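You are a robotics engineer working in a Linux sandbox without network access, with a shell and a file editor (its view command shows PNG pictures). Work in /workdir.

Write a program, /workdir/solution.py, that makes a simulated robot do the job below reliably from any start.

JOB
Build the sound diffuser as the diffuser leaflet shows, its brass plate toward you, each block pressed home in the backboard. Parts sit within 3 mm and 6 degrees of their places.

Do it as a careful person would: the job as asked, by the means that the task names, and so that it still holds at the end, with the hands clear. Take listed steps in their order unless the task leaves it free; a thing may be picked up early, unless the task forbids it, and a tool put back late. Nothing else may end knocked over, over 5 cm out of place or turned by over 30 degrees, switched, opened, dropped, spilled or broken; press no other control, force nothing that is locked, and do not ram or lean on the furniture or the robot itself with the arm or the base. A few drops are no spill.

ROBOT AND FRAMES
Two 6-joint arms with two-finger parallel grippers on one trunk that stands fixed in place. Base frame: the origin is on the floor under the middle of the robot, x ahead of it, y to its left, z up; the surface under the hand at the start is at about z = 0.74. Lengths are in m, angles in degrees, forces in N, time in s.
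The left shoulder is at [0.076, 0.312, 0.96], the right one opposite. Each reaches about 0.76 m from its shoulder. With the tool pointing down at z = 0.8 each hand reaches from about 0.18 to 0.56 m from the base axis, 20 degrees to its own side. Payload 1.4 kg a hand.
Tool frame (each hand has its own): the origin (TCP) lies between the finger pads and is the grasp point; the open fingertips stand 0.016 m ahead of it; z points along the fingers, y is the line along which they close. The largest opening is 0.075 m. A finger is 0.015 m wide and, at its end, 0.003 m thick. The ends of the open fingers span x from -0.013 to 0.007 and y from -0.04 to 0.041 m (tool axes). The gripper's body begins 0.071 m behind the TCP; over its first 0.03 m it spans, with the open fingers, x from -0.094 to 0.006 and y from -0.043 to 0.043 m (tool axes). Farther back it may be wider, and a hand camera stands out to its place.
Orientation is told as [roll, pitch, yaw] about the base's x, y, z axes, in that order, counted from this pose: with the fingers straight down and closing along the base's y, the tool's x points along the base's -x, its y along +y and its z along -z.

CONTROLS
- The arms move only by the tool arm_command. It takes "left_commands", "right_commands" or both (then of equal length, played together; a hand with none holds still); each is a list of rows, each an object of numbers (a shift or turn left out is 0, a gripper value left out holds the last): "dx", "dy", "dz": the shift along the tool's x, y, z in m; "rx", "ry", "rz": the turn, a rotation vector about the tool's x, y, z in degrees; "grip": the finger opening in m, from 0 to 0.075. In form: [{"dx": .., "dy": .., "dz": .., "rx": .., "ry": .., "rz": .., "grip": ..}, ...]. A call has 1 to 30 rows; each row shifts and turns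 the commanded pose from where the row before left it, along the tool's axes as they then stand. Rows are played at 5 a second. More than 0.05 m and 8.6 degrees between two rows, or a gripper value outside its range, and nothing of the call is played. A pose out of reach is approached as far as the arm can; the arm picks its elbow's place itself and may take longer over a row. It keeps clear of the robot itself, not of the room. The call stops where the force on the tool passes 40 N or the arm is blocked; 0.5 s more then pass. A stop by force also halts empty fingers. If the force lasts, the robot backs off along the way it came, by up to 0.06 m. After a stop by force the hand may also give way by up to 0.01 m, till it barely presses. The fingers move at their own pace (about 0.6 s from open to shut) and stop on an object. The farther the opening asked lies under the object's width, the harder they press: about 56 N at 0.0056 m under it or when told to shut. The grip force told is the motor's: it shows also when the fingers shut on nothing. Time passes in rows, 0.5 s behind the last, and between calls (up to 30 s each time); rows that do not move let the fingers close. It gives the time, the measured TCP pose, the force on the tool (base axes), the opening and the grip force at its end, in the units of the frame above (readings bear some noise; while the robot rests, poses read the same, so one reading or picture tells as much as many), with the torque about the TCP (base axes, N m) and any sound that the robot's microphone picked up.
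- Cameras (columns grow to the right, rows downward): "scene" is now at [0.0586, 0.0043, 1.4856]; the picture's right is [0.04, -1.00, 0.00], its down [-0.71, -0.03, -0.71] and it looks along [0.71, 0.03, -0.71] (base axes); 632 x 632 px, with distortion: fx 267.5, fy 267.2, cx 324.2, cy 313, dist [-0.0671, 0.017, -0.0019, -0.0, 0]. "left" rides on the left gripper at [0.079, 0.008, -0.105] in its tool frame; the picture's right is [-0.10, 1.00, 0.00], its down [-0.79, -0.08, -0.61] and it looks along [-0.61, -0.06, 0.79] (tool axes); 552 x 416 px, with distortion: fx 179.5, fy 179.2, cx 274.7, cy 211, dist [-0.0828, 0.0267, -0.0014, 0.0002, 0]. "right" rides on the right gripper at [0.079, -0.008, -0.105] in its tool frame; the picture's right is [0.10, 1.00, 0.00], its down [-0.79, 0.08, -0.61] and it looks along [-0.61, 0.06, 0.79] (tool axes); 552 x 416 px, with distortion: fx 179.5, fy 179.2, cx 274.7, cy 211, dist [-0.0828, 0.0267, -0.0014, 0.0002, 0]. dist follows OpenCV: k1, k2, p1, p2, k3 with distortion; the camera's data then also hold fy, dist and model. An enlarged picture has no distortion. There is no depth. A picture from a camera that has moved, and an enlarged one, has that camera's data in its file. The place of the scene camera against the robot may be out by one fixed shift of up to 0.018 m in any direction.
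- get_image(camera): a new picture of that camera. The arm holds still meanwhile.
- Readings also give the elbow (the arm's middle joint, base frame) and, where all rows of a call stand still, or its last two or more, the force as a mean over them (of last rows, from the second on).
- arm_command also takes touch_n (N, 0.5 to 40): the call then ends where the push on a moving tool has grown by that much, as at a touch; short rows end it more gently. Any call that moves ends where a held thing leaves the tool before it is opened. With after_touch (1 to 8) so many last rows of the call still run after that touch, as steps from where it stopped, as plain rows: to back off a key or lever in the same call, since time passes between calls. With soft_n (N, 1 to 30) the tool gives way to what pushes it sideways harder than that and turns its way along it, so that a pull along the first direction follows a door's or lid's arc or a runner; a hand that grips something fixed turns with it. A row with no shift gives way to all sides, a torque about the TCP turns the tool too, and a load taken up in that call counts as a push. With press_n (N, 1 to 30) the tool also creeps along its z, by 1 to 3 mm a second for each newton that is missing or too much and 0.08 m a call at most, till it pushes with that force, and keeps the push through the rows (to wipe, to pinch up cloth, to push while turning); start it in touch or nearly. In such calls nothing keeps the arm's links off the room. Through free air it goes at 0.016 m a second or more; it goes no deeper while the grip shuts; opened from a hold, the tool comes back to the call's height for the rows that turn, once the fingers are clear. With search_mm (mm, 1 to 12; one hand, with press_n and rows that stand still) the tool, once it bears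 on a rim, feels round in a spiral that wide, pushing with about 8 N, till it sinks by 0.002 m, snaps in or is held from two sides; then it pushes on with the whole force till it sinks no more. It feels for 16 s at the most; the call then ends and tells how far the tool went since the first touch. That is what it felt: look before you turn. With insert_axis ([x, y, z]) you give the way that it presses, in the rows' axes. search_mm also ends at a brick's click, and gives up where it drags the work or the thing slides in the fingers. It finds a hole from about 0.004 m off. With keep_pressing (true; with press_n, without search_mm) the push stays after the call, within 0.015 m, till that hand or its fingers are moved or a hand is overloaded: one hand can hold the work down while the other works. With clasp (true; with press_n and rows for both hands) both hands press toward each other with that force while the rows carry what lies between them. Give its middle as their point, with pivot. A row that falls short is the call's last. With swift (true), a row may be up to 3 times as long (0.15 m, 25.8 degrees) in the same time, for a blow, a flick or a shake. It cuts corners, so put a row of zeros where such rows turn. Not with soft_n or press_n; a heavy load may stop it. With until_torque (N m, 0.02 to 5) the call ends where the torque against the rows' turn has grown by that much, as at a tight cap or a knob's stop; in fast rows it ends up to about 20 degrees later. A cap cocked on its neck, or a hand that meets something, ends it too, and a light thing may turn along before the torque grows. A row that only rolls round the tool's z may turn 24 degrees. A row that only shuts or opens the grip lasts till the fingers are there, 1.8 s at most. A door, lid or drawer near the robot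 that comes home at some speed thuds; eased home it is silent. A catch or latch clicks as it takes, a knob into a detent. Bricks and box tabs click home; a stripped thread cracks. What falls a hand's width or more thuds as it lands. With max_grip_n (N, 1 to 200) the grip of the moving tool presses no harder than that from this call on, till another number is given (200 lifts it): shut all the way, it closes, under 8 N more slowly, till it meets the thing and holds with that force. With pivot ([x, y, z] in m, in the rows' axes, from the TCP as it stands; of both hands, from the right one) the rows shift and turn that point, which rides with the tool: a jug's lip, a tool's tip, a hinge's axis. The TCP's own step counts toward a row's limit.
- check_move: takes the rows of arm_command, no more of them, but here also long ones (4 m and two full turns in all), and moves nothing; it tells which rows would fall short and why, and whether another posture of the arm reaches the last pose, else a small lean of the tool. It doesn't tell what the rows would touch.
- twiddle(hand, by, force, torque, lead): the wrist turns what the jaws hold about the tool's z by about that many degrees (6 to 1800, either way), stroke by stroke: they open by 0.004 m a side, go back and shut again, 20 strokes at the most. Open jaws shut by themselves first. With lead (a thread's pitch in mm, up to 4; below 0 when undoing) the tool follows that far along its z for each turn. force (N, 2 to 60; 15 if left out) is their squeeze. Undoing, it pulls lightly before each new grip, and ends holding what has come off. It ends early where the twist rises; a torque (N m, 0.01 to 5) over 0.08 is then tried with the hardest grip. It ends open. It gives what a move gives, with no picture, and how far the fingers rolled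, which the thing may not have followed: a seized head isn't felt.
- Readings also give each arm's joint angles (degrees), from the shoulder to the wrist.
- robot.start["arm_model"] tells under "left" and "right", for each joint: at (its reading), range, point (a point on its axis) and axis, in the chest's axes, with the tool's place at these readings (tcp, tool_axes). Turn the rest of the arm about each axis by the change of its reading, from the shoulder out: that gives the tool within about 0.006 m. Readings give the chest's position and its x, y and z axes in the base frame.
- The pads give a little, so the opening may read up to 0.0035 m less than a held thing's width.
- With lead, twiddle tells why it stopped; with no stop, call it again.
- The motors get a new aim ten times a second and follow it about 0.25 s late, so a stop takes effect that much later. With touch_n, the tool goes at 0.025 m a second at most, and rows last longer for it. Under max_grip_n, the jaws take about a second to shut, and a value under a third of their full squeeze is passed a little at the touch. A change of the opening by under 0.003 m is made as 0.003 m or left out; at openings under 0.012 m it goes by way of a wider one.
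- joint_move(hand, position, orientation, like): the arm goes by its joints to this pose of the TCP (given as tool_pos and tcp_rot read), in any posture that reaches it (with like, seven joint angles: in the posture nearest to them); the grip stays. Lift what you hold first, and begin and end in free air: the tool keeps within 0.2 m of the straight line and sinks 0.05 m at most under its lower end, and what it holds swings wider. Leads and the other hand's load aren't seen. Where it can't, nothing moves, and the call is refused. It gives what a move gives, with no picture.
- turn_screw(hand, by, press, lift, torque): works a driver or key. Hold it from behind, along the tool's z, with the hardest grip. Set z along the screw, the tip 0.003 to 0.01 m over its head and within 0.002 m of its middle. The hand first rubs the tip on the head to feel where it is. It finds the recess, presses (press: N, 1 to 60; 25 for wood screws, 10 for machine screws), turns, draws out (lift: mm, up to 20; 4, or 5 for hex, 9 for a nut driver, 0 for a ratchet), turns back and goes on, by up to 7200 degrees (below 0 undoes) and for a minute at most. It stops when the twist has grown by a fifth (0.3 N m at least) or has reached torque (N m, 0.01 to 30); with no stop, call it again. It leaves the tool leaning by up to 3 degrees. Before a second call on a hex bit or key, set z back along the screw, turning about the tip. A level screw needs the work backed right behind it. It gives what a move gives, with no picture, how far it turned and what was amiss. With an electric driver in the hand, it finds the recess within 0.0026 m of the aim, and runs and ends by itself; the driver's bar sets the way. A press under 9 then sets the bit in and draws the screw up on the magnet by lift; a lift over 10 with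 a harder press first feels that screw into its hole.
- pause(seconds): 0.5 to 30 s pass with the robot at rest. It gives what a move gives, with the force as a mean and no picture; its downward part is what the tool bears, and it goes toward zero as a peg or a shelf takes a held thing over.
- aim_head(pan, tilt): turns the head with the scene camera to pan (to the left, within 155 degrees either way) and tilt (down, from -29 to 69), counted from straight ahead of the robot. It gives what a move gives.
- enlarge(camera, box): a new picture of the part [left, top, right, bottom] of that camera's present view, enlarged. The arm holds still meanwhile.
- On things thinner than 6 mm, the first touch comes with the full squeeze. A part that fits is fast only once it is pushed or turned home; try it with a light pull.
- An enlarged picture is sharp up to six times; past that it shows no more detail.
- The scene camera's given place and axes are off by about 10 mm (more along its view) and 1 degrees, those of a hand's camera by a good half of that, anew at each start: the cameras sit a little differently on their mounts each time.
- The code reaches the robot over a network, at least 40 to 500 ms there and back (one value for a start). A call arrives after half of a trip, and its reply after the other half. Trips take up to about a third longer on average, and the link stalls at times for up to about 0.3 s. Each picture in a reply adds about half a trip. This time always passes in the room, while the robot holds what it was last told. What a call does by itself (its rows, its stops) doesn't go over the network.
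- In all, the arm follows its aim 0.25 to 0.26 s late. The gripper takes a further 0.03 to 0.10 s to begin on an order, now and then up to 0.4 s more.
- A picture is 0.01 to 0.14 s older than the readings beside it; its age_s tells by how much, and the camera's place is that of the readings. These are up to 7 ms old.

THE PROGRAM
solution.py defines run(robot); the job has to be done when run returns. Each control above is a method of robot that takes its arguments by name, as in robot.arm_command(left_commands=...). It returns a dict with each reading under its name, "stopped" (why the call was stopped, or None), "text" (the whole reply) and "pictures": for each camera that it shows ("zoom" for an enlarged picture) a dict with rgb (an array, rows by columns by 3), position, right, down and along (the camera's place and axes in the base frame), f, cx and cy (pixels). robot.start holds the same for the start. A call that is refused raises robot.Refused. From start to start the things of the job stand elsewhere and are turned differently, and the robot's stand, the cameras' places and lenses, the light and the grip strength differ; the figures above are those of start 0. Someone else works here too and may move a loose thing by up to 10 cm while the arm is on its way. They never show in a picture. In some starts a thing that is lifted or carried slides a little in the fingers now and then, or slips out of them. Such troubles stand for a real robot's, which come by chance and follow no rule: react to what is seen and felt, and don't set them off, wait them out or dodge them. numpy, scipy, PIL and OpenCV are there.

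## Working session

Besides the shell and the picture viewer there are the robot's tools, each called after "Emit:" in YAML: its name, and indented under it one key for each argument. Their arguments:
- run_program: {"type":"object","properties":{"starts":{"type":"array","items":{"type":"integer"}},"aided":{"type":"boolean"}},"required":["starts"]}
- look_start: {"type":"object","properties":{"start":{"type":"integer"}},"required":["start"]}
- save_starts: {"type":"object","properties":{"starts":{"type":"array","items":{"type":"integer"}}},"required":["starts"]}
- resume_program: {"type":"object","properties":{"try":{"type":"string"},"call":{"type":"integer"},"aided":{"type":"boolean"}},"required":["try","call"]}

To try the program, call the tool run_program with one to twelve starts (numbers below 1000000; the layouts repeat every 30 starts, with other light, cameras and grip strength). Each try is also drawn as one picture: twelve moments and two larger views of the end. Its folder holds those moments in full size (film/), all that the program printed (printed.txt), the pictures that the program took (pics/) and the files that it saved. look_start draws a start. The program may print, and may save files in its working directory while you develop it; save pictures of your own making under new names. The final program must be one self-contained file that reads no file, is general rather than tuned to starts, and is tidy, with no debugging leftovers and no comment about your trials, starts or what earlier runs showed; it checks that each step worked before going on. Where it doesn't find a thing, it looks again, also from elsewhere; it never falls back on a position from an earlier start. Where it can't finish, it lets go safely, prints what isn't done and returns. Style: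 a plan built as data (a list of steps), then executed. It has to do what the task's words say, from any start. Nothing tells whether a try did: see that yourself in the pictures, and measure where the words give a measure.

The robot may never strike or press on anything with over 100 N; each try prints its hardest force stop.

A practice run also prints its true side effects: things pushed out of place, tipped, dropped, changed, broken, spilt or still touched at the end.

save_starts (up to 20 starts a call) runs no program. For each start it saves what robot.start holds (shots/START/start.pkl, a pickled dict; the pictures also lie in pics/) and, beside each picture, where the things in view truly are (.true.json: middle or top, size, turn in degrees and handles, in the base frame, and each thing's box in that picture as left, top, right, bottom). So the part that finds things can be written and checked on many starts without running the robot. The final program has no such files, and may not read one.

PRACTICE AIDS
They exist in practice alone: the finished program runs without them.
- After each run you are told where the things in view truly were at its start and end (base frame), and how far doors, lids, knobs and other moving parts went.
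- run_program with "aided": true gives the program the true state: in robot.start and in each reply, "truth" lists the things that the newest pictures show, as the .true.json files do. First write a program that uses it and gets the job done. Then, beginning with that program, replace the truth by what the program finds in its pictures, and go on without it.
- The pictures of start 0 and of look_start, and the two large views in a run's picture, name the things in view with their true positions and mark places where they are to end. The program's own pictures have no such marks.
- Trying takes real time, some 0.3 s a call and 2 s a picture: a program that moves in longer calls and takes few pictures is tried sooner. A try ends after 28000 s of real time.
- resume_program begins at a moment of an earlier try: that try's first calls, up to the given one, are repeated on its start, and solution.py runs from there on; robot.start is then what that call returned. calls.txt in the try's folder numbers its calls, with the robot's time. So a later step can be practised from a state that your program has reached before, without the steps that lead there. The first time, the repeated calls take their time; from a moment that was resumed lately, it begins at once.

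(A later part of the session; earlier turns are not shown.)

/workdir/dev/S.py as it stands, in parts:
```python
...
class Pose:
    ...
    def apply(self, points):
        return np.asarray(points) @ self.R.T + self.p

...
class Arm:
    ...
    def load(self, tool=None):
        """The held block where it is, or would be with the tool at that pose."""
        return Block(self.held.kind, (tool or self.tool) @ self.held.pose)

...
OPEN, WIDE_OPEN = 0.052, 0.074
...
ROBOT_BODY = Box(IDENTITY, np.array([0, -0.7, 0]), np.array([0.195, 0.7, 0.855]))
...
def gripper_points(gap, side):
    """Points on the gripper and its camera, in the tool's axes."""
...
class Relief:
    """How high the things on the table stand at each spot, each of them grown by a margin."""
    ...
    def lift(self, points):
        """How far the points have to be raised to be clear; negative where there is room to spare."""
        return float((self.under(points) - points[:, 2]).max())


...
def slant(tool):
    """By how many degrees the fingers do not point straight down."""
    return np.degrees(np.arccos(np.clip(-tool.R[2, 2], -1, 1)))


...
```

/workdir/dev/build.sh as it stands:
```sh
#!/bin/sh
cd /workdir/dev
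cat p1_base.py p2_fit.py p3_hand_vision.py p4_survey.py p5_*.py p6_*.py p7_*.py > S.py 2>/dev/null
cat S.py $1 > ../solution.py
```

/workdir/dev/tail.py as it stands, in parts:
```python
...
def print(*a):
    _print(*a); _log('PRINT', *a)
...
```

```bash
cd /workdir/dev; cat p7_a_scene.py p7_b_planner.py
```

```text
# ---------------------------------------------------------------- what is where

WORK_MIDDLE = np.array([0.55, 0.0, FLOOR_Z])
# Ever wider searches for a hand's true pose: a shift along x, the most swing, the rolls, how many poses to fit,
# and the support that ends the search.
HAND_SEARCHES = [(0, 2.5, (0,), 1, 0.66)] + [(shift, 11, (-6, -3, 0, 3, 6), 3, 0.8) for shift in (0, -0.022, 0.022)]


class Scene:
    """The design and the things on the table, as the cameras have shown them."""

    def __init__(self, link):
        self.head, self.arms = Head(link), link.arms
        self.design, self.board, self.tray, self.leaflet, self.loose = {}, None, None, None, []
        self.reference, self.refuted = None, []

    def bodies(self, without=None):
        return [body for body in [self.board, self.tray] + self.loose if body and body is not without]

    def obstacles(self, without=None):
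        fixed = [ROBOT_BODY, self.leaflet] if self.leaflet else [ROBOT_BODY]
        return fixed + [box for body in self.bodies(without) for box in body.boxes()]

    def having(self, blocks):
        """The scene as it would be with just these loose blocks."""
        scene = copy.copy(self)
        scene.loose = blocks
        return scene

    def lacking(self):
        """How many blocks of each kind the design needs beyond those that are seated, held or found."""
        known = list(self.board.seated.values()) + [block.kind for block in self.loose]
        known += [arm.held.kind for arm in self.arms if arm.held]
        return Counter(self.design.values()) - Counter(known)

    def read_leaflet(self):
        for pan, tilt in ((0, 55), (25, 45), (-25, 45)):
            self.head.aim(pan, tilt)
            view = self.head.view(WORK_MIDDLE @ turn(-np.radians(pan) * Z), 0.62)
            found = read_plan_view(view)
            if found:
                foot = view.ground_point(found[1][2:].mean(axis=0), TABLE_Z + 0.02)
                closer = read_plan_view(self.head.view(foot + 0.04 * Z, 0.16))
                if closer and closer[0] == found[0]:
                    self.design = closer[0]
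                    self.leaflet = Box(upright(*foot, 0), np.array([0, -0.1, -0.02]), np.array([0.1, 0.3, 0.25]))
                    return self.head.aim(0, 55) if pan else None
        raise Trouble("the leaflet's view from above was not found")

    def find_board(self, view):
        board = Board(IDENTITY, self.design)
        board.seated = self.board.seated if self.board else {}
        searches = [(WORK_MIDDLE + (BOARD[2] + 0.001) * Z, (0.2, 0.3), np.radians(yaws))
                    for yaws in (range(-12, 13, 4), range(-44, 45, 4))]
        if self.board:
            searches.insert(0, (self.board.pose.p, 0.012, [self.board.pose.yaw]))
        for middle, reach, yaws in searches:
            pose_search(view, board, [], [upright(*middle, yaw) for yaw in yaws], grid(reach, 0.004))
            rig = view.rig
            if support_of(fit(view, FIXED if self.board else spread(0, 0.012, 0, 0), [(board, spread(0.01, 0, 0, 2))],
                              lambda: solids_of([board]), narrowing(3))) > 0.6:
                self.board = board
                return
            view.rig = rig
        raise Trouble("the backboard was not found with its plate toward the robot")

    def find_tray(self, view):
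        """Finds the tray round the backboard; the two together also tell how the head camera sits."""
        self.tray = Tray(IDENTITY)
        yaws = self.board.pose.yaw + np.radians(range(-12, 13))
        poses = [upright(*self.board.pose.p[:2], FLOOR_Z, yaw) for yaw in yaws]
        pose_search(view, self.tray, solids_of([self.board]), poses, grid((0.1, 0.26), 0.004))
        bodies = self.bodies()
        fit(view, spread(0.01, 0.012, 1, 0), [(body, spread(0.02, 0, 0, 3)) for body in bodies],
            lambda: solids_of(bodies), narrowing(3))
        self.head.note_sighting(view)

    def hands(self):
        """The solids of the grippers and of what they hold."""
        return ([solid for arm in self.arms for solid in gripper_solids(arm.tool, arm.gap)]
                + solids_of([arm.load() for arm in self.arms if arm.held]))

    def near_tray(self, points):
        area = Box(self.tray.pose, np.array([-0.4, -0.5, -1]), np.array([0.15, 0.5, 1]))
        return (area.distance(points) < 0) & (self.leaflet.distance(points) > 0.015)

    def in_sockets(self, kind):
        """The ways in which a block of the kind could stand in a free socket."""
        return [Block(kind, self.board.seat(cell).shifted(height * Z)) for cell in self.design
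                if cell not in self.board.seated for height in (0.001, 0.005, 0.009)]

    def find_loose(self, views, attitudes=ATTITUDES, like=None, least=SURE):
        """Adds the lacking blocks that the views show, or only one that is about where the given block was."""
        def within(points):
            return self.near_tray(points) & (np.linalg.norm(points - like.middle, axis=-1) < 0.07 if like else True)

        found = True
        while found and self.lacking():
            wanted, candidates = Counter([like.kind]) if like else self.lacking(), []
            for view in views:
                search = Search(view, self.bodies(), self.hands(), self.reference)
                blocks = [search.near(like)] if like else []
                for kind, count in wanted.items():
                    blocks += [*search.candidates(kind, attitudes, within, 20 + 4 * count), *self.in_sockets(kind)]
                candidates += [(block, search) for block in blocks]
            found = best_blocks(candidates, wanted, self.obstacles() + (self.refuted if least < SURE else []), least)
            self.loose += found
            if like:
                break

    def still_there(self, view, block):
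        """Whether the head's picture shows the block where it was, or cannot tell."""
        around, twin = solids_of(self.bodies(without=block)) + self.hands(), Block(block.kind, block.pose)
        (count, support), = fit(view, FIXED, [(twin, spread(0.003, 0, 0, 3))], lambda: around + solids_of([twin]),
                                narrowing(2))
        return not block.doubted and (count < 8 or support > 0.65)

    def survey(self):
        """Finds the backboard and the loose blocks, with both hands out of the head's view."""
        view = self.head.view(WORK_MIDDLE, 0.62)
        self.find_board(view)
        if not self.tray:
            self.find_tray(view)
            self.reference = board_colour(view, self.board, solids_of(self.bodies()))
            self.find_loose([view], UPRIGHT)
            for block in self.loose:
                block.examined = True
        else:
            self.loose = [block for block in self.loose if self.still_there(view, block)]
        for back in (0, 0.24):
            if self.lacking():
                self.find_loose(self.close_views(back))

    def close_views(self, back):
        return [self.head.view(self.tray.pose.apply([-back, aside, 0]), 0.32) for aside in (0.24, -0.24)]

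    def add_faint_finds(self):
        """Adds what is only faintly like a lacking block, for a hand's camera to confirm or refute."""
        count = len(self.loose)
        if self.lacking():
            self.find_loose(self.close_views(0.1), least=FAINT)
        for block in self.loose[count:]:
            block.faint = True

    def check_diffuser(self):
        view = self.head.view(self.board.pose.p + 0.03 * Z, 0.2)
        self.find_board(view)
        blocks = self.board.blocks()
        for (row, column), block in zip(self.board.seated, blocks):
            edges = edge_agreement(view, block, solids_of(other for other in blocks if other is not block))
            if len(edges) >= 10 and edges.mean() < 0.35:
                raise Trouble(f"the {block.name} of row {row + 1}, column {column + 1} does not show in its place")

    def seen_by_hand(self, arm, view):
        """All that can hide an edge from the hand's camera."""
        held = [arm.load(view.rig)] if arm.held else []
        return solids_of([self.board] + self.loose + held) + gripper_solids(view.rig, arm.gap)

    def match(self, arm, view, wide):
        """Moves the view's rig and the loose blocks to where the picture shows them; tells how each body agrees."""
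        bodies, solids = [self.board] + self.loose, functools.partial(self.seen_by_hand, arm, view)
        starts, guess = [body.pose for body in bodies], view.rig
        movers = [(self.board, FIXED)] + [
            (block, spread(0.002, 0, 0, 1.5) if is_flat(block.pose.R) else spread(0.003, 0.003, 3, 3))
            for block in self.loose]
        tries = []
        for shift, reach, rolls, count, enough in HAND_SEARCHES[wide:]:
            view.rig = guess.shifted(shift * X)
            for rig in swing_search(view, bodies, solids(), reach, rolls)[:count]:
                view.rig = rig
                results = fit(view, spread(0.012, 0.012, 3, 3), movers, solids, narrowing(10))
                tries.append((support_of(results), view.rig, [body.pose for body in bodies], results))
                for body, pose in zip(bodies, starts):
                    body.pose = pose
            support, view.rig, poses, results = max(tries, key=lambda entry: entry[0])
            if support > enough:
                break
        if support < 0.5:
            view.rig = guess
            raise Trouble(f"the {arm.hand} hand's picture does not show the things where they were")
        results = dict(zip(bodies, results))
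        for body, pose in zip(bodies, poses):
            if results[body][1] > 0.55:
                body.pose = pose
            elif results[body][0] >= 10 and body is not self.board:
                results[body] = max(results[body], look_nearby(view, body, solids), key=lambda result: result[1])
        return results

    def place_hand(self, arm, view, target, wide):
        """Matches the hand's picture, and makes sure that the target and all that shows well are where they were."""
        for wide in (False, True)[wide:]:
            astray = [body for body, (count, support) in self.match(arm, view, wide).items()
                      if (count >= 10 and support < 0.45 if body is target else count >= 20 and support < 0.35
                          and not body.doubted)]
            if not astray:
                return
        astray[0].doubted = True
        raise Trouble(f"the {astray[0].name} is not where it was")

    def check_load(self, arm, view):
        """Corrects how the block lies in the fingers."""
        around = solids_of([self.board] + self.loose) + gripper_solids(view.rig, arm.gap)
        pose, support = locate_held(view, arm.held, around)
        arm.held.doubted = support < 0.4
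        if support > 0.5:
            arm.held.pose = pose

    def look(self, arm, target=None, wide=False):
        """Corrects the tool's pose, the things near it and the held block from a picture of the hand's camera."""
        view = arm.view()
        solids = self.seen_by_hand(arm, view)
        if target or sum(len(edge_points(view, body, solids)) for body in [self.board] + self.loose) > 60:
            self.place_hand(arm, view, target, wide)
            arm.note_sighting(view.rig)
        if arm.held:
            self.check_load(arm, view)
        return view

    def examine(self, arm, block):
        """Finds the block anew with the hand's camera, which shows better than the head's how it lies."""
        self.loose.remove(block)
        count = len(self.loose)
        self.find_loose([self.look(arm)], like=block)
        if len(self.loose) == count and block.faint:
            self.refuted.append(block.boxes()[0])
        elif len(self.loose) == count:
            self.loose.append(block)
        for found in self.loose[count:]:
            found.examined, found.put_down = True, block.put_down


# ---------------------------------------------------------------- choosing blocks, hands and grips

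STANDING = [turn(np.radians(yaw) * Z) for yaw in range(0, 360, 30)]
LYING = [turn(yaw * Z) @ turn(pitch * Y) for yaw in (0, np.pi) for pitch in (-np.pi / 2, np.pi / 2)]
# What it costs to move a block that is in the way, or to lay one down before it can be stood up.
DETOUR = 8.0
# The point, in the tool's axes, about which the hand's camera sees a whole block clear of the fingers.
IN_FULL_VIEW = np.array([0.016, 0, 0.15])


@dataclass
class Take:
    """How an arm is to take a block: the block's pose with the chosen sides along y, and the tool's pose in that.

    The block goes to its socket, or else to a free spot on the table about as far to the left as near says.
    """
    arm: Arm
    block: Block
    pose: Pose
    grip: Pose
    cost: float
    opening: float = OPEN
    near: float = None

    @property
    def tool(self):
        return self.pose @ self.grip


@dataclass
class Place:
    """Where a block is to be let go, and how it will then rest."""
    release: Pose
    rest: Pose
    cost: float


def cheapest(options):
    return min(filter(None, options), key=lambda option: option.cost, default=None)


class Planner:
    def __init__(self, scene, failures=None):
        self.scene, self.arms, self.failures = scene, scene.arms, [] if failures is None else failures

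    def alone(self, block):
        return Planner(self.scene.having([block]), self.failures)

    def failure_cost(self, tool):
        """What it costs that taking a block has failed before with the tool at about this pose."""
        return 10 * sum(np.linalg.norm(failed.twist_to(tool) / np.repeat([0.025, 0.25], 3)) < 1
                        for failed in self.failures)

    def way_is_open(self, arm, block, grip, start, goal):
        """Whether the arm can carry the block in that grip from the one pose to the other."""
        points = np.vstack([gripper_points(SIDE, arm.side), block_points(Block(block.kind, grip.inverse()))])
        way = route(start @ grip, goal @ grip, points, Relief(self.scene.obstacles(block), CLEAR + 0.005))
        return np.isfinite(arm.strain(way)).all()

    def viewpoint(self, block):
        """The arm, and the pose of its tool, whose camera shows the whole block with the least in the way."""
        solids, points = solids_of(self.scene.bodies(without=block)), block_points(block)
        tools = [leaning(block.middle, tilt, np.radians(yaw)) @ Pose(np.eye(3), -IN_FULL_VIEW)
                 for tilt in (10, 25, 40) for yaw in range(-60, 61, 30)]
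        tools = [tool.shifted(max(OVER_ALL - tool.p[2], 0) * Z) for tool in tools
                 if Relief([ROBOT_BODY], CLEAR).lift(tool.apply(gripper_points(WIDE_OPEN, 0))) < 0]
        options = [(strain + awkwardness(tool) + 20 * hidden((tool @ arm.mount).p, points, solids).mean(), arm, tool)
                   for arm in self.arms for tool, strain in zip(tools, arm.strain(tools))]
        return min(options, key=lambda option: option[0])[1:]

    # ------------------------------------------------------------ to the socket

    def take_for(self, kind, cell):
        """The way to take a standing block for the cell, such that the other cells of this kind can be served too."""
        scene, board = self.scene, self.scene.board
        cells = [other for other, wanted in scene.design.items() if wanted == kind and other not in board.seated]
        blocks = [block for block in scene.loose if block.kind == kind and block.standing]
        blocks = [block for block in blocks if board.bears(block)][:1] or blocks
        if not blocks or overlaps(Block(kind, board.seat(cell)), scene.obstacles(without=blocks[0])):
            return None
        grips, grip_costs = top_grips(kind)
        room = Room(scene.obstacles(without=blocks[0] if len(blocks) == 1 else None))
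        place = np.array([room.costs(arm, kind, [(board.seat(other), grip) for other in cells for grip in grips])
                          for arm in self.arms]).reshape(2, len(cells), 1, 1, len(grips))
        pick = np.zeros((2, 1, len(blocks), 4, len(grips)))
        for k, block in enumerate(blocks):
            room = Room(scene.obstacles(without=block))
            pairs = list(itertools.product([quarter_turns(block.pose, count) for count in range(4)], grips))
            extra = [4 * pose.yaw ** 2 + self.failure_cost(pose @ grip) for pose, grip in pairs]
            for a, arm in enumerate(self.arms):
                pick[a, 0, k] = (room.costs(arm, kind, pairs) + extra).reshape(4, -1)
        costs = place + pick + grip_costs
        rows, columns = linear_sum_assignment(np.minimum(costs.min(axis=(0, 3, 4)), 100))
        matched = np.arange(len(blocks)) == dict(zip(rows, columns)).get(cells.index(cell))
        own = costs[:, cells.index(cell)]
        for flat in np.argsort(own + 50 * ~matched[:, None, None], axis=None)[:np.isfinite(own).sum()]:
            a, k, count, g = np.unravel_index(flat, own.shape)
            pose = quarter_turns(blocks[k].pose, count)
            if self.way_is_open(self.arms[a], blocks[k], grips[g], pose, board.seat(cell)):
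                return Take(self.arms[a], blocks[k], pose, grips[g], own[a, k, count, g])
        return None

    def grip_serves(self, arm, cell):
        """Whether the block, as it now lies in the fingers, can be brought home in the cell."""
        grip = arm.held.pose.inverse()
        tool = self.scene.board.seat(cell) @ grip
        return (arm.held.kind == self.scene.design[cell] and not arm.held.doubted and slant(tool) < MOST_SLANT + 4
                and grip.p[2] < arm.held.height + 0.008 and arm.reaches([tool, tool.shifted(0.04 * Z)])
                and Relief(self.scene.obstacles(), -0.002).lift(tool.apply(gripper_points(SIDE, arm.side))) <= 0)

    # ------------------------------------------------------------ to the table

    def takes(self, block, near):
        """The ways to take a block, however it lies.

        Where there is no room to come square to the block, the hand comes askew, and shutting it turns the block.
        """
        room, others = Room(self.scene.obstacles()), self.scene.obstacles(without=block)
        grips = list(zip(*side_grips(block.kind)))
        approaches = [(0, Z, OPEN + 0.004, 0), (0, Z, WIDE_OPEN, 1.5)]
        for way in (-1, 1):
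            approaches += [(15 * way, block.pose.R[:, 2], OPEN + 0.004, 6), (20 * way, Z, WIDE_OPEN, 9)]
        for skew, axis, opening, extra in approaches:
            options = []
            for count, (grip, cost) in itertools.product(range(4), grips):
                pose = quarter_turns(block.pose, count)
                tool = (pose @ grip).nudged(np.r_[0, 0, 0, np.radians(skew) * axis])
                if slant(tool) >= MOST_SLANT or skew and overlaps(Block(block.kind, tool @ grip.inverse()), others):
                    continue
                cost += extra + awkwardness(tool) + self.failure_cost(tool)
                options.append((pose, pose.inverse() @ tool, cost))
            for arm in self.arms:
                costs = room.costs(arm, block.kind, [option[:2] for option in options], opening)
                yield from (Take(arm, block, pose, grip, cost + more, opening, near)
                            for (pose, grip, cost), more in zip(options, costs) if np.isfinite(more))

    def ways_down(self, arm, tool, held, ways):
        """Those of the ways to rest that a block in this hold can be let go in, with all their costs but the spot's."""
        points, grip = gripper_points(OPEN + 0.008, arm.side), held.inverse()
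        return [Place(release, rest, cost + awkwardness(there) + 0.5 * np.sum(tool.twist_to(there)[3:] ** 2))
                for rest, release, cost in ways for there in [release @ grip]
                if slant(there) < MOST_SLANT + 20 and there.p[2] + (points @ there.R[2]).min() > 0.003]

    def places(self, arm, block, tool, held, ways, near):
        """Places for a block in that hold on the free table in front of the tray, the best first."""
        others = [box for other in self.scene.loose if other is not block for box in other.boxes()]
        spots = [spot for spot in self.scene.tray.pose.apply(grid((0, 0.5), 0.06) - [TRAY[0] / 2 + 0.06, 0, TRAY[2]])
                 if abs(spot[1]) < 0.47 and all(box.distance(spot + 0.02 * Z) > 0.05 for box in others)]
        places = sorted((Place(way.release.shifted(spot), way.rest.shifted(spot), way.cost + 12 * abs(spot[1] - near))
                         for way in self.ways_down(arm, tool, held, ways) for spot in spots),
                        key=lambda place: place.cost)[:200]
        costs = Room(self.scene.obstacles(without=block)).costs(
            arm, block.kind, [(place.release, held.inverse()) for place in places], OPEN + 0.008)
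        costs += [place.cost for place in places]
        best = {}
        for k in np.argsort(costs)[:np.isfinite(costs).sum()]:
            best.setdefault((*places[k].rest.p.round(3), *places[k].rest.R[:, 2].round(1)), k)
        for k in list(best.values())[:12]:
            if self.way_is_open(arm, block, held.inverse(), tool @ held, places[k].release):
                yield replace(places[k], cost=costs[k])

    def cost_to_stand(self, kind, rest, near):
        """What it would cost to stand up a block that has been laid down like this."""
        block = Block(kind, rest)
        block.put_down = True
        take = Planner(self.scene.having(self.scene.loose + [block]), self.failures).take_to_move(block, near)
        return take.cost if take else 100

    def place_for(self, arm, near):
        """Where to put the held block: standing if that can be done, else lying, else just as it is held."""
        block, as_held = arm.load(), [attitude @ arm.load().pose.R for attitude in STANDING]
        for attitudes in (STANDING, LYING, as_held):
            aside = 0.2 * arm.side if attitudes is LYING else near
            places = self.places(arm, block, arm.tool, arm.held.pose, ways_to_rest(block.kind, attitudes), aside)
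            if attitudes is LYING:
                places = [replace(place, cost=place.cost + self.cost_to_stand(block.kind, place.rest, near))
                          for place in itertools.islice(places, 8)]
            place = cheapest(places)
            if place:
                return place
        raise Trouble(f"there is no place to put the {block.name} down")

    def take_to_move(self, block, near):
        """The way to take the block so as to stand it up in the open, or to lay it where that can be done next."""
        takes, best = sorted(self.takes(block, near), key=lambda take: take.cost)[:150], None
        holds = [(take, squared_up(take.grip.inverse())) for take in takes]
        for attitudes, extra in ((STANDING, 0), (LYING, DETOUR))[:1 if block.standing or block.put_down else 2]:
            ways = list(ways_to_rest(block.kind, attitudes))
            bounds = [take.cost + extra + min([way.cost for way in self.ways_down(take.arm, take.tool, held, ways)],
                                              default=np.inf) for take, held in holds]
            for k in np.argsort(bounds)[:20]:
                take, held = holds[k]
                if bounds[k] + 1 >= (best.cost if best else np.inf):
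                    break
                place = next(self.places(take.arm, block, take.tool, held, ways, near), None)
                best = cheapest([best, place and replace(take, cost=take.cost + extra + place.cost)])
        return best

    # ------------------------------------------------------------ what comes first

    def hindrances(self, take, *poses):
        """The loose blocks that would be in the open hand's way with the taken block at any of the poses."""
        points = np.vstack([(pose @ take.grip).apply(gripper_points(take.opening, take.arm.side)) for pose in poses])
        return [block for block in self.scene.loose
                if block is not take.block and Relief(block.boxes(), 0.003).lift(points) > 0]

    def take_to_clear(self, block, near=None, depth=2):
        """The way to move the block to the table, by default well out of the way; or first one that hems it in."""
        near = np.copysign(0.45, block.pose.p[1]) if near is None else near
        take = self.take_to_move(block, near)
        free = self.alone(block).take_to_move(block, near) if depth else None
        if free and not (take and take.cost < free.cost + DETOUR):
            first = cheapest(self.take_to_clear(other, None, depth - 1) for other in self.hindrances(free, free.pose))
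            return cheapest([take, first])
        return take

    def next_take(self, kind, cell):
        """The block to take next: one for the cell, unless something has to be set right or out of the way first."""
        board, loose = self.scene.board, self.scene.loose
        wanted, seat = [block for block in loose if block.kind == kind], board.seat(cell)
        for block in loose:
            if not block.standing if block in wanted else board.bears(block):
                first = self.take_to_clear(block, seat.p[1] if block in wanted else None)
                if first:
                    return first
        take, firsts = self.take_for(kind, cell), []
        for block in [take.block] if take else [block for block in wanted if block.standing]:
            free = self.alone(block).take_for(kind, cell)
            if take and not (free and take.cost > free.cost + DETOUR):
                return take
            firsts += [self.take_to_clear(other) for other in self.hindrances(free, free.pose, seat)] if free else []
            firsts += [] if block.put_down else [self.take_to_clear(block, seat.p[1])]
        return cheapest(firsts + [take])
```

```bash
cd /workdir/dev; cat p1_base.py; cat e16.py; cat tail.py
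```

```text
"""Builds the sound diffuser that the leaflet shows.

The head camera reads the leaflet's plan view and finds the backboard and the blocks. From these a list of steps
is made and then worked through. Each hand is steered by its own camera: the edges of the known solids are fitted
to its pictures, which tells where the fingers and the held block truly are against the block or the socket.
"""
import copy
import functools
import itertools
from collections import Counter
from dataclasses import dataclass, replace

import cv2
import numpy as np
from scipy.optimize import linear_sum_assignment
from scipy.spatial import ConvexHull
from scipy.spatial.transform import Rotation

cv2.setNumThreads(1)

# The kit. Lengths in m. The kinds are listed in the order of the leaflet's steps.
HEIGHTS = {"short": 0.025, "medium": 0.050, "tall": 0.075, "extra tall": 0.100}
SIDE = 0.040
WEIGHT_PER_HEIGHT = 9.5
TENON, TENON_SIDE = 0.012, 0.028
SOCKET = 0.0290
BEVEL = 0.0003
PITCH = 0.042
ROWS, COLUMNS = 3, 5
BOARD = np.array([0.154, 0.238, 0.021])
PLATE = (-0.0762, -0.0668, 0.035)
TRAY = np.array([0.274, 0.762, 0.010])
RIM = 0.009
FLOOR_Z = 0.750
TABLE_Z = 0.740
OVER_ALL = FLOOR_Z + TENON + max(HEIGHTS.values()) + 0.035

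X, Y, Z = np.eye(3)
FINGERS_DOWN = np.diag([-1.0, 1.0, -1.0])


class Trouble(Exception):
    """A step did not work out; the message says how."""


# ---------------------------------------------------------------- geometry

def turn(vector):
    return Rotation.from_rotvec(vector).as_matrix()


def turn_vector(matrix):
    return Rotation.from_matrix(matrix).as_rotvec()


def unit(vector):
    return vector / np.linalg.norm(vector)


@dataclass
class Pose:
    R: np.ndarray
    p: np.ndarray

    def __matmul__(self, other):
        return Pose(self.R @ other.R, self.R @ other.p + self.p)

    def inverse(self):
        return Pose(self.R.T, -self.R.T @ self.p)

    def apply(self, points):
        return np.asarray(points) @ self.R.T + self.p

    def shifted(self, shift):
        return Pose(self.R, self.p + shift)

    def nudged(self, twist):
        """Shifted by twist[:3] and turned about its own origin by twist[3:], both in the outer axes."""
        return Pose(turn(twist[3:]) @ self.R, self.p + twist[:3])

    def twist_to(self, other):
        return np.r_[other.p - self.p, turn_vector(other.R @ self.R.T)]

    @property
    def yaw(self):
        return float(np.arctan2(-self.R[0, 1], self.R[1, 1]))


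IDENTITY = Pose(np.eye(3), np.zeros(3))


def upright(x, y, z, yaw):
    return Pose(turn(yaw * Z), np.array([x, y, z], float))


def is_flat(R):
    """Whether a box with these axes has a face level."""
    return np.abs(R[..., 2, :]).max(axis=-1) > 0.9995


def box_corners(low, high):
    return np.array(list(itertools.product(*zip(low, high))), float)


def hull_planes(points):
    """Rows [n, d] such that n . x + d <= 0 inside the convex hull of the points."""
    return np.unique(np.round(ConvexHull(points).equations, 7), axis=0)


def placed_planes(planes, pose):
    normals = planes[:, :3] @ pose.R.T
    return np.c_[normals, planes[:, 3] - normals @ pose.p]


def box_edges(low, high):
    """Each edge as its two ends, the normals of its two faces and the way to its darker side (if known)."""
    edges = []
    for axis in range(3):
        u, v = (axis + 1) % 3, (axis + 2) % 3
        for su, sv in itertools.product((-1, 1), repeat=2):
            a, b = np.array(low, float), np.array(high, float)
            a[u] = b[u] = high[u] if su > 0 else low[u]
            a[v] = b[v] = high[v] if sv > 0 else low[v]
            edges.append([a, b, su * np.eye(3)[u], sv * np.eye(3)[v], np.zeros(3)])
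    return edges


def cell_offset(cell):
    """Rows count from the back and columns from the left, as in the leaflet's view from above."""
    row, column = cell
    return np.array([((ROWS - 1) / 2 - row) * PITCH, ((COLUMNS - 1) / 2 - column) * PITCH, 0.0])


def block_extent(kind):
    """The low and high corners of a block's body as its bevelled edges show."""
    return np.array([[-SIDE / 2, -SIDE / 2, 0], [SIDE / 2, SIDE / 2, HEIGHTS[kind]]]) + [[BEVEL], [-BEVEL]]


@dataclass
class Box:
    pose: Pose
    low: np.ndarray
    high: np.ndarray

    def planes(self):
        return placed_planes(np.r_[np.c_[np.eye(3), -self.high], np.c_[-np.eye(3), self.low]], self.pose)

    def distance(self, points):
        """How far each point is from the box; negative inside it."""
        local = (points - self.pose.p) @ self.pose.R
        beyond = np.maximum(self.low - local, local - self.high)
        return np.linalg.norm(np.maximum(beyond, 0), axis=-1) + np.minimum(beyond.max(axis=-1), 0)

    def corners(self):
        return self.pose.apply(box_corners(self.low, self.high))


class Block:
    """A block. Its pose is that of its shoulder's middle, where the tenon begins; z runs up the block."""

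    def __init__(self, kind, pose):
        self.kind, self.pose, self.height = kind, pose, HEIGHTS[kind]
        self.name = f"{kind} block"
        self.doubted = self.examined = self.put_down = self.faint = False

    def boxes(self):
        half = TENON_SIDE / 2
        return [Box(self.pose, *block_extent(self.kind)),
                Box(self.pose, np.array([-half, -half, -TENON]), np.array([half, half, 0]))]

    def visible_edges(self):
        return np.concatenate([box_edges(box.low, box.high) for box in self.boxes()[:1 if self.standing else 2]])

    def corners(self):
        return np.vstack([box.corners() for box in self.boxes()])

    def turned_over(self):
        """The same body with the tenon at its other end."""
        return Block(self.kind, self.pose @ Pose(turn(np.pi * X), self.height * Z))

    @property
    def middle(self):
        return self.pose.apply(self.height / 2 * Z)

    @property
    def standing(self):
        return self.pose.R[2, 2] > 0.99


class Board:
    """The backboard and the blocks seated in it. Its pose is that of its top's middle; the plate is toward -x."""

    def __init__(self, pose, cells):
        self.pose, self.cells, self.seated = pose, list(cells), {}
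        self.name, self.doubted = "backboard", False
        self.low, self.high = BOARD * [-0.5, -0.5, -1], BOARD * [0.5, 0.5, 0]

    def seat(self, cell):
        return self.pose @ Pose(np.eye(3), cell_offset(cell))

    def blocks(self):
        return [Block(kind, self.seat(cell)) for cell, kind in self.seated.items()]

    def bears(self, block):
        """Whether some part of the block is over the backboard."""
        points = self.pose.inverse().apply(block_points(block))
        return np.all(np.abs(points[:, :2]) < self.high[:2], axis=1).any()

    def boxes(self):
        return [Box(self.pose, self.low, self.high)] + [block.boxes()[0] for block in self.blocks()]

    def visible_edges(self):
        edges = box_edges(self.low, self.high)
        near, far, half = PLATE
        for x, darker in ((near, -X), (far, X)):
            edges.append([np.array([x, -half, 0]), np.array([x, half, 0]), Z, Z, darker])
        for side in (-1, 1):
            edges.append([np.array([near, side * half, 0]), np.array([far, side * half, 0]), Z, Z, side * Y])
        for cell in self.cells:
            middle = cell_offset(cell)
            if cell in self.seated:
                edges += box_edges(*(middle + block_extent(self.seated[cell])))
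                continue
            for out, along in ((X, Y), (-X, Y), (Y, X), (-Y, X)):
                rim = middle + out * SOCKET / 2
                edges.append([rim - along * SOCKET / 2, rim + along * SOCKET / 2, -out, -out, -Z - out])
        return np.array(edges)


class Tray:
    """The tray with a rim at either end. Its pose is that of its floor's middle."""

    def __init__(self, pose):
        self.pose = pose

    def boxes(self):
        x, y, z = TRAY * [0.5, 0.5, 1]
        return [Box(self.pose, np.array(low), np.array(high)) for low, high in (
            ([-x, -y, -z], [x, y, 0]), ([-x, y, -z], [x, y + RIM, RIM]), ([-x, -y - RIM, -z], [x, -y, RIM]))]

    def visible_edges(self):
        return np.concatenate([box_edges(box.low, box.high) for box in self.boxes()])



def run(robot):
    import pickle
    link = Link(robot); rng = np.random.default_rng(1); out = []
    for arm in link.arms:
        arm.move(leaning([0.30, 0.40 * arm.side, 1.0], 25))
    body = Relief([ROBOT_BODY], 0)
    while len(out) < 1500:
        arm = link.arms[int(rng.random() < 0.25)]
        p = [rng.uniform(0.14, 0.33), rng.uniform(-0.35, 0.52) * arm.side, rng.choice([0.765, 0.78, 0.82, 0.86, 0.9, 0.94])]
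        head, sl = rng.uniform(0, 2 * np.pi), np.radians(rng.uniform(0, 56))
        R = turn(sl * np.array([np.cos(head), np.sin(head), 0])) @ turn(rng.uniform(-2, 2) * Z) @ FINGERS_DOWN
        tool = Pose(R, np.array(p))
        pts = tool.apply(gripper_points(OPEN, arm.side))
        if pts[:, 2].min() < 0.743 or not np.isfinite(arm.strain([tool])[0]): continue
        tw = arm.aim.twist_to(tool)
        loc = np.r_[tw[:3] @ arm.aim.R, np.degrees(tw[3:] @ arm.aim.R)]
        r = robot.check_move(**{arm.hand + '_commands': [dict(zip(("dx", "dy", "dz", "rx", "ry", "rz"), loc.tolist()))]})
        out.append((arm.hand, tool.R, tool.p, arm.calibration.postures([tool])[0][0], r['text']))
    pickle.dump(out, open('checks.pkl', 'wb'))


import pickle, time, traceback
_L = open('log.txt', 'w'); _P = []; _N = [0]; _T = [0.0]; _TRUTH = [None]
def _log(*a):
    _L.write(f'[{_N[0]:4d} {_T[0]:6.1f}] ' + ' '.join(str(np.round(x, 1)) if isinstance(x, np.ndarray) else str(x) for x in a) + '\n'); _L.flush()
_HOME = np.array([(.45,.22),(.61,-.29),(.53,-.215),(.51,.295),(.45,-.215),(.45,.145),(.53,.22),(.53,.145),(.51,-.365),(.45,-.29),(.61,.145),(.61,.22),(.61,-.215),(.53,-.29)])
_SEEN = []; _B = [np.array([.52, -.035])]
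def _odd(truth):
    j = _JOB[0]
    for t in truth:
        c = np.array(t.get('centre', [9, 9, 9]))
        if 'backboard' in t['name'] and np.linalg.norm(c[:2] - _B[0]) > .003:
            _B[0] = c[:2]; _log('ODD', t['name'], t['centre'], t['yaw'])
        if 'block' not in t['name']: continue
        if np.linalg.norm(_HOME - c[:2], axis=1).min() < .002 and t['tilt'] < 3: continue
        if any(a.held and np.linalg.norm(a.read.p - c) < .075 and t['name'].startswith(a.held.kind) for a in j.arms): continue
        if abs(c[0] - _B[0][0]) < .06 and abs(c[1] - _B[0][1]) < .1 and t['tilt'] < 3 and t['foot_top_z'][0] < .763: continue
        if any(np.linalg.norm(c - s) < .002 for s in _SEEN): continue
        _SEEN.append(c); _log('ODD', t['name'], t['centre'], 'yaw', t['yaw'], 'tilt', t['tilt'])
class _Rec:
    def __init__(s, r): s._r = r; s.start = r.start; s.Refused = r.Refused
    def __getattr__(s, name):
        def call(**kw):
            out = getattr(s._r, name)(**kw); _N[0] += 1; _T[0] = out.get('time_s', _T[0])
            if out.get('truth') and name == 'enlarge': _TRUTH[0] = out['truth']; _odd(out['truth'])
            heard = [l for l in out['text'].split('\n') if 'heard' in l]
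            if 'out of reach' in out['text']: _log('   !! OUT OF REACH', [l for l in out['text'].split('\n') if 'out of reach' in l][0][:200])
            if heard or out.get('stopped'): _log('   !!', name, heard, (out.get('stopped') or '').replace(' (left hand)', '').replace(' (right hand)', '')[:60])
            return out
        return call
def _wrap(cls, name, before=None, after=None):
    f = getattr(cls, name)
    def g(*a, **k):
        if before: before(*a, **k)
        t = time.process_time()
        r = f(*a, **k)
        if after: after(r, time.process_time() - t, *a, **k)
        return r
    setattr(cls, name, g)
_JOB = [None]
def _held(arm):
    if not arm.held: return ''
    j = _JOB[0].scene; b = arm.load(); loc = j.board.pose.inverse() @ b.pose
    off = min((loc.p - cell_offset(c) for c in j.design), key=lambda v: np.linalg.norm(v[:2]))
    return f'held off {np.round(off*1e3,1)} rot {np.round(np.degrees(turn_vector(loc.R)),1)} tcp-in-block {np.round(arm.held.pose.inverse().p*1e3,1)}'
_wrap(Arm, 'move', after=lambda r, dt, arm, *p, **k: _log('  move', arm.hand, len(p), 'to', p[-1].p * 1e3, 'miss', (arm.tool.p - p[-1].p) * 1e3, 'F', arm.reading('force'), 'gap', arm.gap, _held(arm)))
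_wrap(Arm, 'push', after=lambda r, dt, arm, p, *f, **k: _log('  push', len(f), np.array(f[-1]), 'F', arm.reading('force'), 'T', arm.reading('ft_torque') * 10, _held(arm)))
_wrap(Arm, 'set_grip', after=lambda r, dt, arm, g: _log('  grip', g, arm.gap, arm.reading('finger_force'), 'F', arm.reading('force')))
_M = []
def _before_move(arm, *p, **k): arm._b = arm.angles
def _after_move(r, dt, arm, *p, **k):
    _M.append(dict(n=_N[0], hand=arm.hand, before=arm._b, after=arm.angles, aimed=arm.kinematics.inverse([arm.aim], arm.angles)[0][0], held=arm.held and arm.held.kind, count=len(p), miss=arm.tool.p - p[-1].p, **k))
_wrap(Arm, 'move', _before_move, _after_move)
_R = [None]
_wrap(Scene, 'match', after=lambda r, dt, *a: _R.__setitem__(0, r))
_lh = locate_held
def locate_held(view, held, solids):
    pose, sup = _lh(view, held, solids); d = held.pose.twist_to(pose)
    if sup < .7 or np.linalg.norm(pose.inverse().p - held.pose.inverse().p) > .004 or np.linalg.norm(d[3:]) > .07: _log('    LOAD', round(sup, 2), 'tib change', (pose.inverse().p - held.pose.inverse().p) * 1e3, np.degrees(d[3:]))
    return pose, sup
def _after_look(r, dt, scene, arm, *a, **k):
    r, _R[0] = _R[0] or {}, None
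    _log('  look', arm.hand, f'{dt:.1f}s sup {support_of(list(r.values())):.2f} n {sum(c for c,_ in r.values())} err', arm.error[:3] * 1e3, np.degrees(arm.error[3:]), 'low', [(b.name, c, round(s, 2)) for b, (c, s) in r.items() if c > 5 and s < .55], _held(arm))
_wrap(Scene, 'look', after=_after_look)
def _b(b): return (b.kind[0], *np.round(b.pose.p * 1e3).astype(int).tolist(), round(np.degrees(b.pose.yaw))) if b.pose.R[2, 2] > .999 else (b.kind[0], 'FALLEN', np.round(b.middle * 1e3).astype(int).tolist(), np.round(b.pose.R[:, 2], 2).tolist())
def _t(t): return f'yaw {np.degrees(t.yaw):.0f} slant {np.degrees(np.arccos(-t.R[2, 2])):.0f} z {np.round(t.R[:, 2], 2).tolist()}'
def _take(r): return (r.arm.hand, _b(r.block), _t(r.pose @ r.grip), 'tib', r.grip.p * 1e3, 'open', r.opening, f'cost {r.cost:.1f}', 'near', r.near and round(r.near, 2)) if r else ('none',)
_wrap(Planner, 'next_take', after=lambda r, dt, job, *a: _log('choose', a, f'{dt:.1f}s', *_take(r)))
_wrap(Planner, 'place_for', after=lambda r, dt, job, arm, near: _log('place_for', f'{dt:.1f}s', _b(Block(arm.held.kind, r.rest)), _t(r.release @ arm.held.pose.inverse()), f'cost {r.cost:.1f}'))
_wrap(Scene, 'survey', after=lambda r, dt, s: _log('survey', f'{dt:.1f}s', 'board', s.board.pose.p * 1e3, round(np.degrees(s.board.pose.yaw), 1), [_b(b) for b in s.loose], 'lacking', dict(s.lacking())))
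_wrap(Scene, 'examine', before=lambda s, *a: setattr(s, '_m', len(s.loose) - 1), after=lambda r, dt, s, arm, b: _log('examine', f'{dt:.1f}s', _b(b), 'FAINT' * b.faint, '->', [_b(x) for x in s.loose[s._m:]], 'KEPT' * (b in s.loose)))
_wrap(Scene, 'find_loose', before=lambda s, *a, **k: setattr(s, '_n', len(s.loose)), after=lambda r, dt, s, *a, **k: _log(' find_loose', f'{dt:.1f}s', [_b(b) for b in s.loose[s._n:]]))
_wrap(Job, 'put_down', after=lambda r, dt, j, *a: _log('put at', _b(j.scene.loose[-1])))
_ea = edge_agreement
def _check(scene):
    global edge_agreement
    def ea(view, block, solids):
        e = _ea(view, block, solids); _log('  check', _b(block), len(e), round(float(e.mean()), 2) if len(e) else None); return e
    edge_agreement = ea
_wrap(Scene, 'check_diffuser', before=_check)
for _n in ('pick', 'lower', 'press', 'regroup', 'calibrate', 'put_down', 'drag', 'set_right', 'search_by_hand', 'give_up'):
    if hasattr(Job, _n): _wrap(Job, _n, before=lambda job, *a, _n=_n: _log(_n))
def _state():
    j = _JOB[0].scene
    return dict(n=_N[0], board=(j.board.pose.R, j.board.pose.p), tray=(j.tray.pose.R, j.tray.pose.p), seated=dict(j.board.seated), design=j.design, reference=j.reference, leaflet=j.leaflet.pose.p,
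                loose=[(b.kind, b.pose.R, b.pose.p) for b in j.loose], truth=_TRUTH[0], head_error=j.head.error)
_view = Arm.view
def _view2(arm, box=HAND_BOX):
    view = _view(arm, box); read = arm.kinematics.pose(arm.angles)
    if box is not HAND_BOX: return view
    _P.append(dict(_state(), hand=arm.hand, f=view.f, centre=view.centre, read=(read.R, read.p), error=arm.error, mount=(arm.mount.R, arm.mount.p), gap=arm.gap,
                   held=arm.held and (arm.held.kind, arm.held.pose.R, arm.held.pose.p), rig=(view.rig.R, view.rig.p)))
    return view
Arm.view = _view2
_wrap(Job, '__init__', after=lambda r, dt, job, robot: _JOB.__setitem__(0, job))
_print = print
def print(*a):
    _print(*a); _log('PRINT', *a)
_MAIN = [run]
def run(robot):
    try:
        _MAIN[0](_Rec(robot))
    except Exception:
        _log(traceback.format_exc()); raise
    finally:
        pickle.dump(_P, open('looks.pkl', 'wb')); pickle.dump(_M, open('moves.pkl', 'wb'))
```

```bash
cd /workdir/dev; ./build.sh; mkdir -p v034; cp p*.py v034/; export OMP_NUM_THREADS=1 OPENBLAS_NUM_THREADS=1
cat > an34.py <<'E'
import pickle, numpy as np, re
from collections import Counter
d = pickle.load(open('/workdir/runs/034_start0/checks.pkl','rb'))
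c = Counter(re.sub(r'[-\d.]+', '#', t)[:260] for *_, t in d)
for k, v in c.most_common(20): print(v, k.replace('\n', ' | '))
E
python3 an34.py
```

```text
1084 every row is in reach
176 left hand would fall short: row # (row #: the arm would meet the robot's body; short by # m and # degrees; no clear posture reaches the last pose from here)
123 left hand would fall short: row # (row #: the arm would meet the robot's body; short by # m and # degrees; no clear posture reaches the last pose from here; it does with the tool turned by [#, #, #] degrees about the base axes)
59 right hand would fall short: row # (row #: the arm would meet the robot's body; short by # m and # degrees; no clear posture reaches the last pose from here)
41 right hand would fall short: row # (row #: the arm would meet the robot's body; short by # m and # degrees; no clear posture reaches the last pose from here; it does with the tool turned by [#, #, #] degrees about the base axes)
12 left hand would fall short: row # (row #: the arm would meet the robot's body; short by # m and # degrees; another posture of the arm reaches the last pose)
3 left hand would fall short: row # (row #: the arm would meet the other arm; short by # m and # degrees; no clear posture reaches the last pose from here; it does with the tool turned by [#, #, #] degrees about the base axes)
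2 right hand would fall short: row # (row #: the arm would meet the robot's body; short by # m and # degrees; another posture of the arm reaches the last pose)
```

```bash
cd /workdir/dev; export OMP_NUM_THREADS=1 OPENBLAS_NUM_THREADS=1
cat > an34.py <<'E'
import pickle, numpy as np, re
from S import *
d = pickle.load(open('/workdir/runs/034_start0/checks.pkl','rb'))
rows=[]
body = Relief([ROBOT_BODY], 0)
for hand,R,p,ang,t in d:
    side = 1 if hand=='left' else -1
    tool = Pose(R,p); pts = tool.apply(gripper_points(OPEN, side))
    bad = 'body' in t
    wrist = tool.apply([0,0,-0.2])
    rows.append((bad, side, *p, body.lift(pts) > 0, pts[:,0].min(), *np.degrees(ang), *wrist, slant(tool)))
A=np.array(rows,float)
bad=A[:,0]>0; boxed=A[:,5]>0
print('bad',bad.sum(),'boxed',boxed.sum(),'bad&boxed',(bad&boxed).sum(),'bad&~boxed',(bad&~boxed).sum(),'ok&boxed',(~bad&boxed).sum())
np.set_printoptions(suppress=True,linewidth=200,precision=3)
B=A[bad&~boxed]
B[:,3]*=B[:,1]; B[:,14]*=B[:,1]
print(B[np.argsort(B[:,3])][::3,[1,2,3,4,6,7,8,9,10,11,12,13,14,15,16]])
E
python3 an34.py
```

```text
bad 413 boxed 564 bad&boxed 374 bad&~boxed 39 ok&boxed 190
[[ -1.      0.153  -0.077   0.9     0.078  58.508   9.618 131.752  -3.217  55.904  43.692   0.191   0.075   1.023  51.912]
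 [  1.      0.206   0.129   0.9     0.074  14.484 -33.465 164.734   9.276  47.216  30.62    0.149   0.283   1.013  55.482]
 [ -1.      0.161   0.172   0.9     0.003  85.829 -10.701 140.451  56.397 129.242  24.496   0.036   0.146   1.054  39.637]
 [  1.      0.144   0.215   0.94   -0.011  60.945 -81.815 152.577  70.145 115.057  76.35    0.014   0.273   1.081  45.329]
 [  1.      0.245   0.227   0.86    0.087  54.672 -15.488 155.832  23.224 130.815  -0.36    0.114   0.186   1.005  43.457]
 [  1.      0.171   0.289   0.9     0.099  22.171 -42.712 149.144  64.455  88.38  -55.893   0.144   0.306   1.097   9.257]
 [  1.      0.147   0.291   0.94    0.074  33.338 -48.249 141.704  80.263  90.319 -62.98    0.128   0.302   1.139   6.293]
 [ -1.      0.163   0.3     0.94    0.041 -52.151 -12.042 138.911  79.446  55.199 -21.97    0.117   0.427   1.087  42.612]
 [ -1.      0.242   0.345   0.9     0.094  13.894 -34.936 153.031  36.68  123.064   6.      0.146   0.256   1.052  40.695]
 [ -1.      0.246   0.35    0.86    0.117 -12.586 -39.066 161.701  25.201 102.147  39.423   0.154   0.286   1.026  34.146]
 [  1.      0.162   0.366   0.9     0.062  -9.541 -34.163 147.137  61.233  96.598 -41.656   0.146   0.34    1.098   8.775]
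 [  1.      0.232   0.377   0.9     0.079 -28.834 -55.325 160.457  31.653  88.23   13.534   0.11    0.317   1.046  43.247]
 [  1.      0.188   0.433   0.9     0.105 -24.132 -41.322 154.56   37.518 121.528  28.231   0.155   0.304   1.049  41.952]]
```

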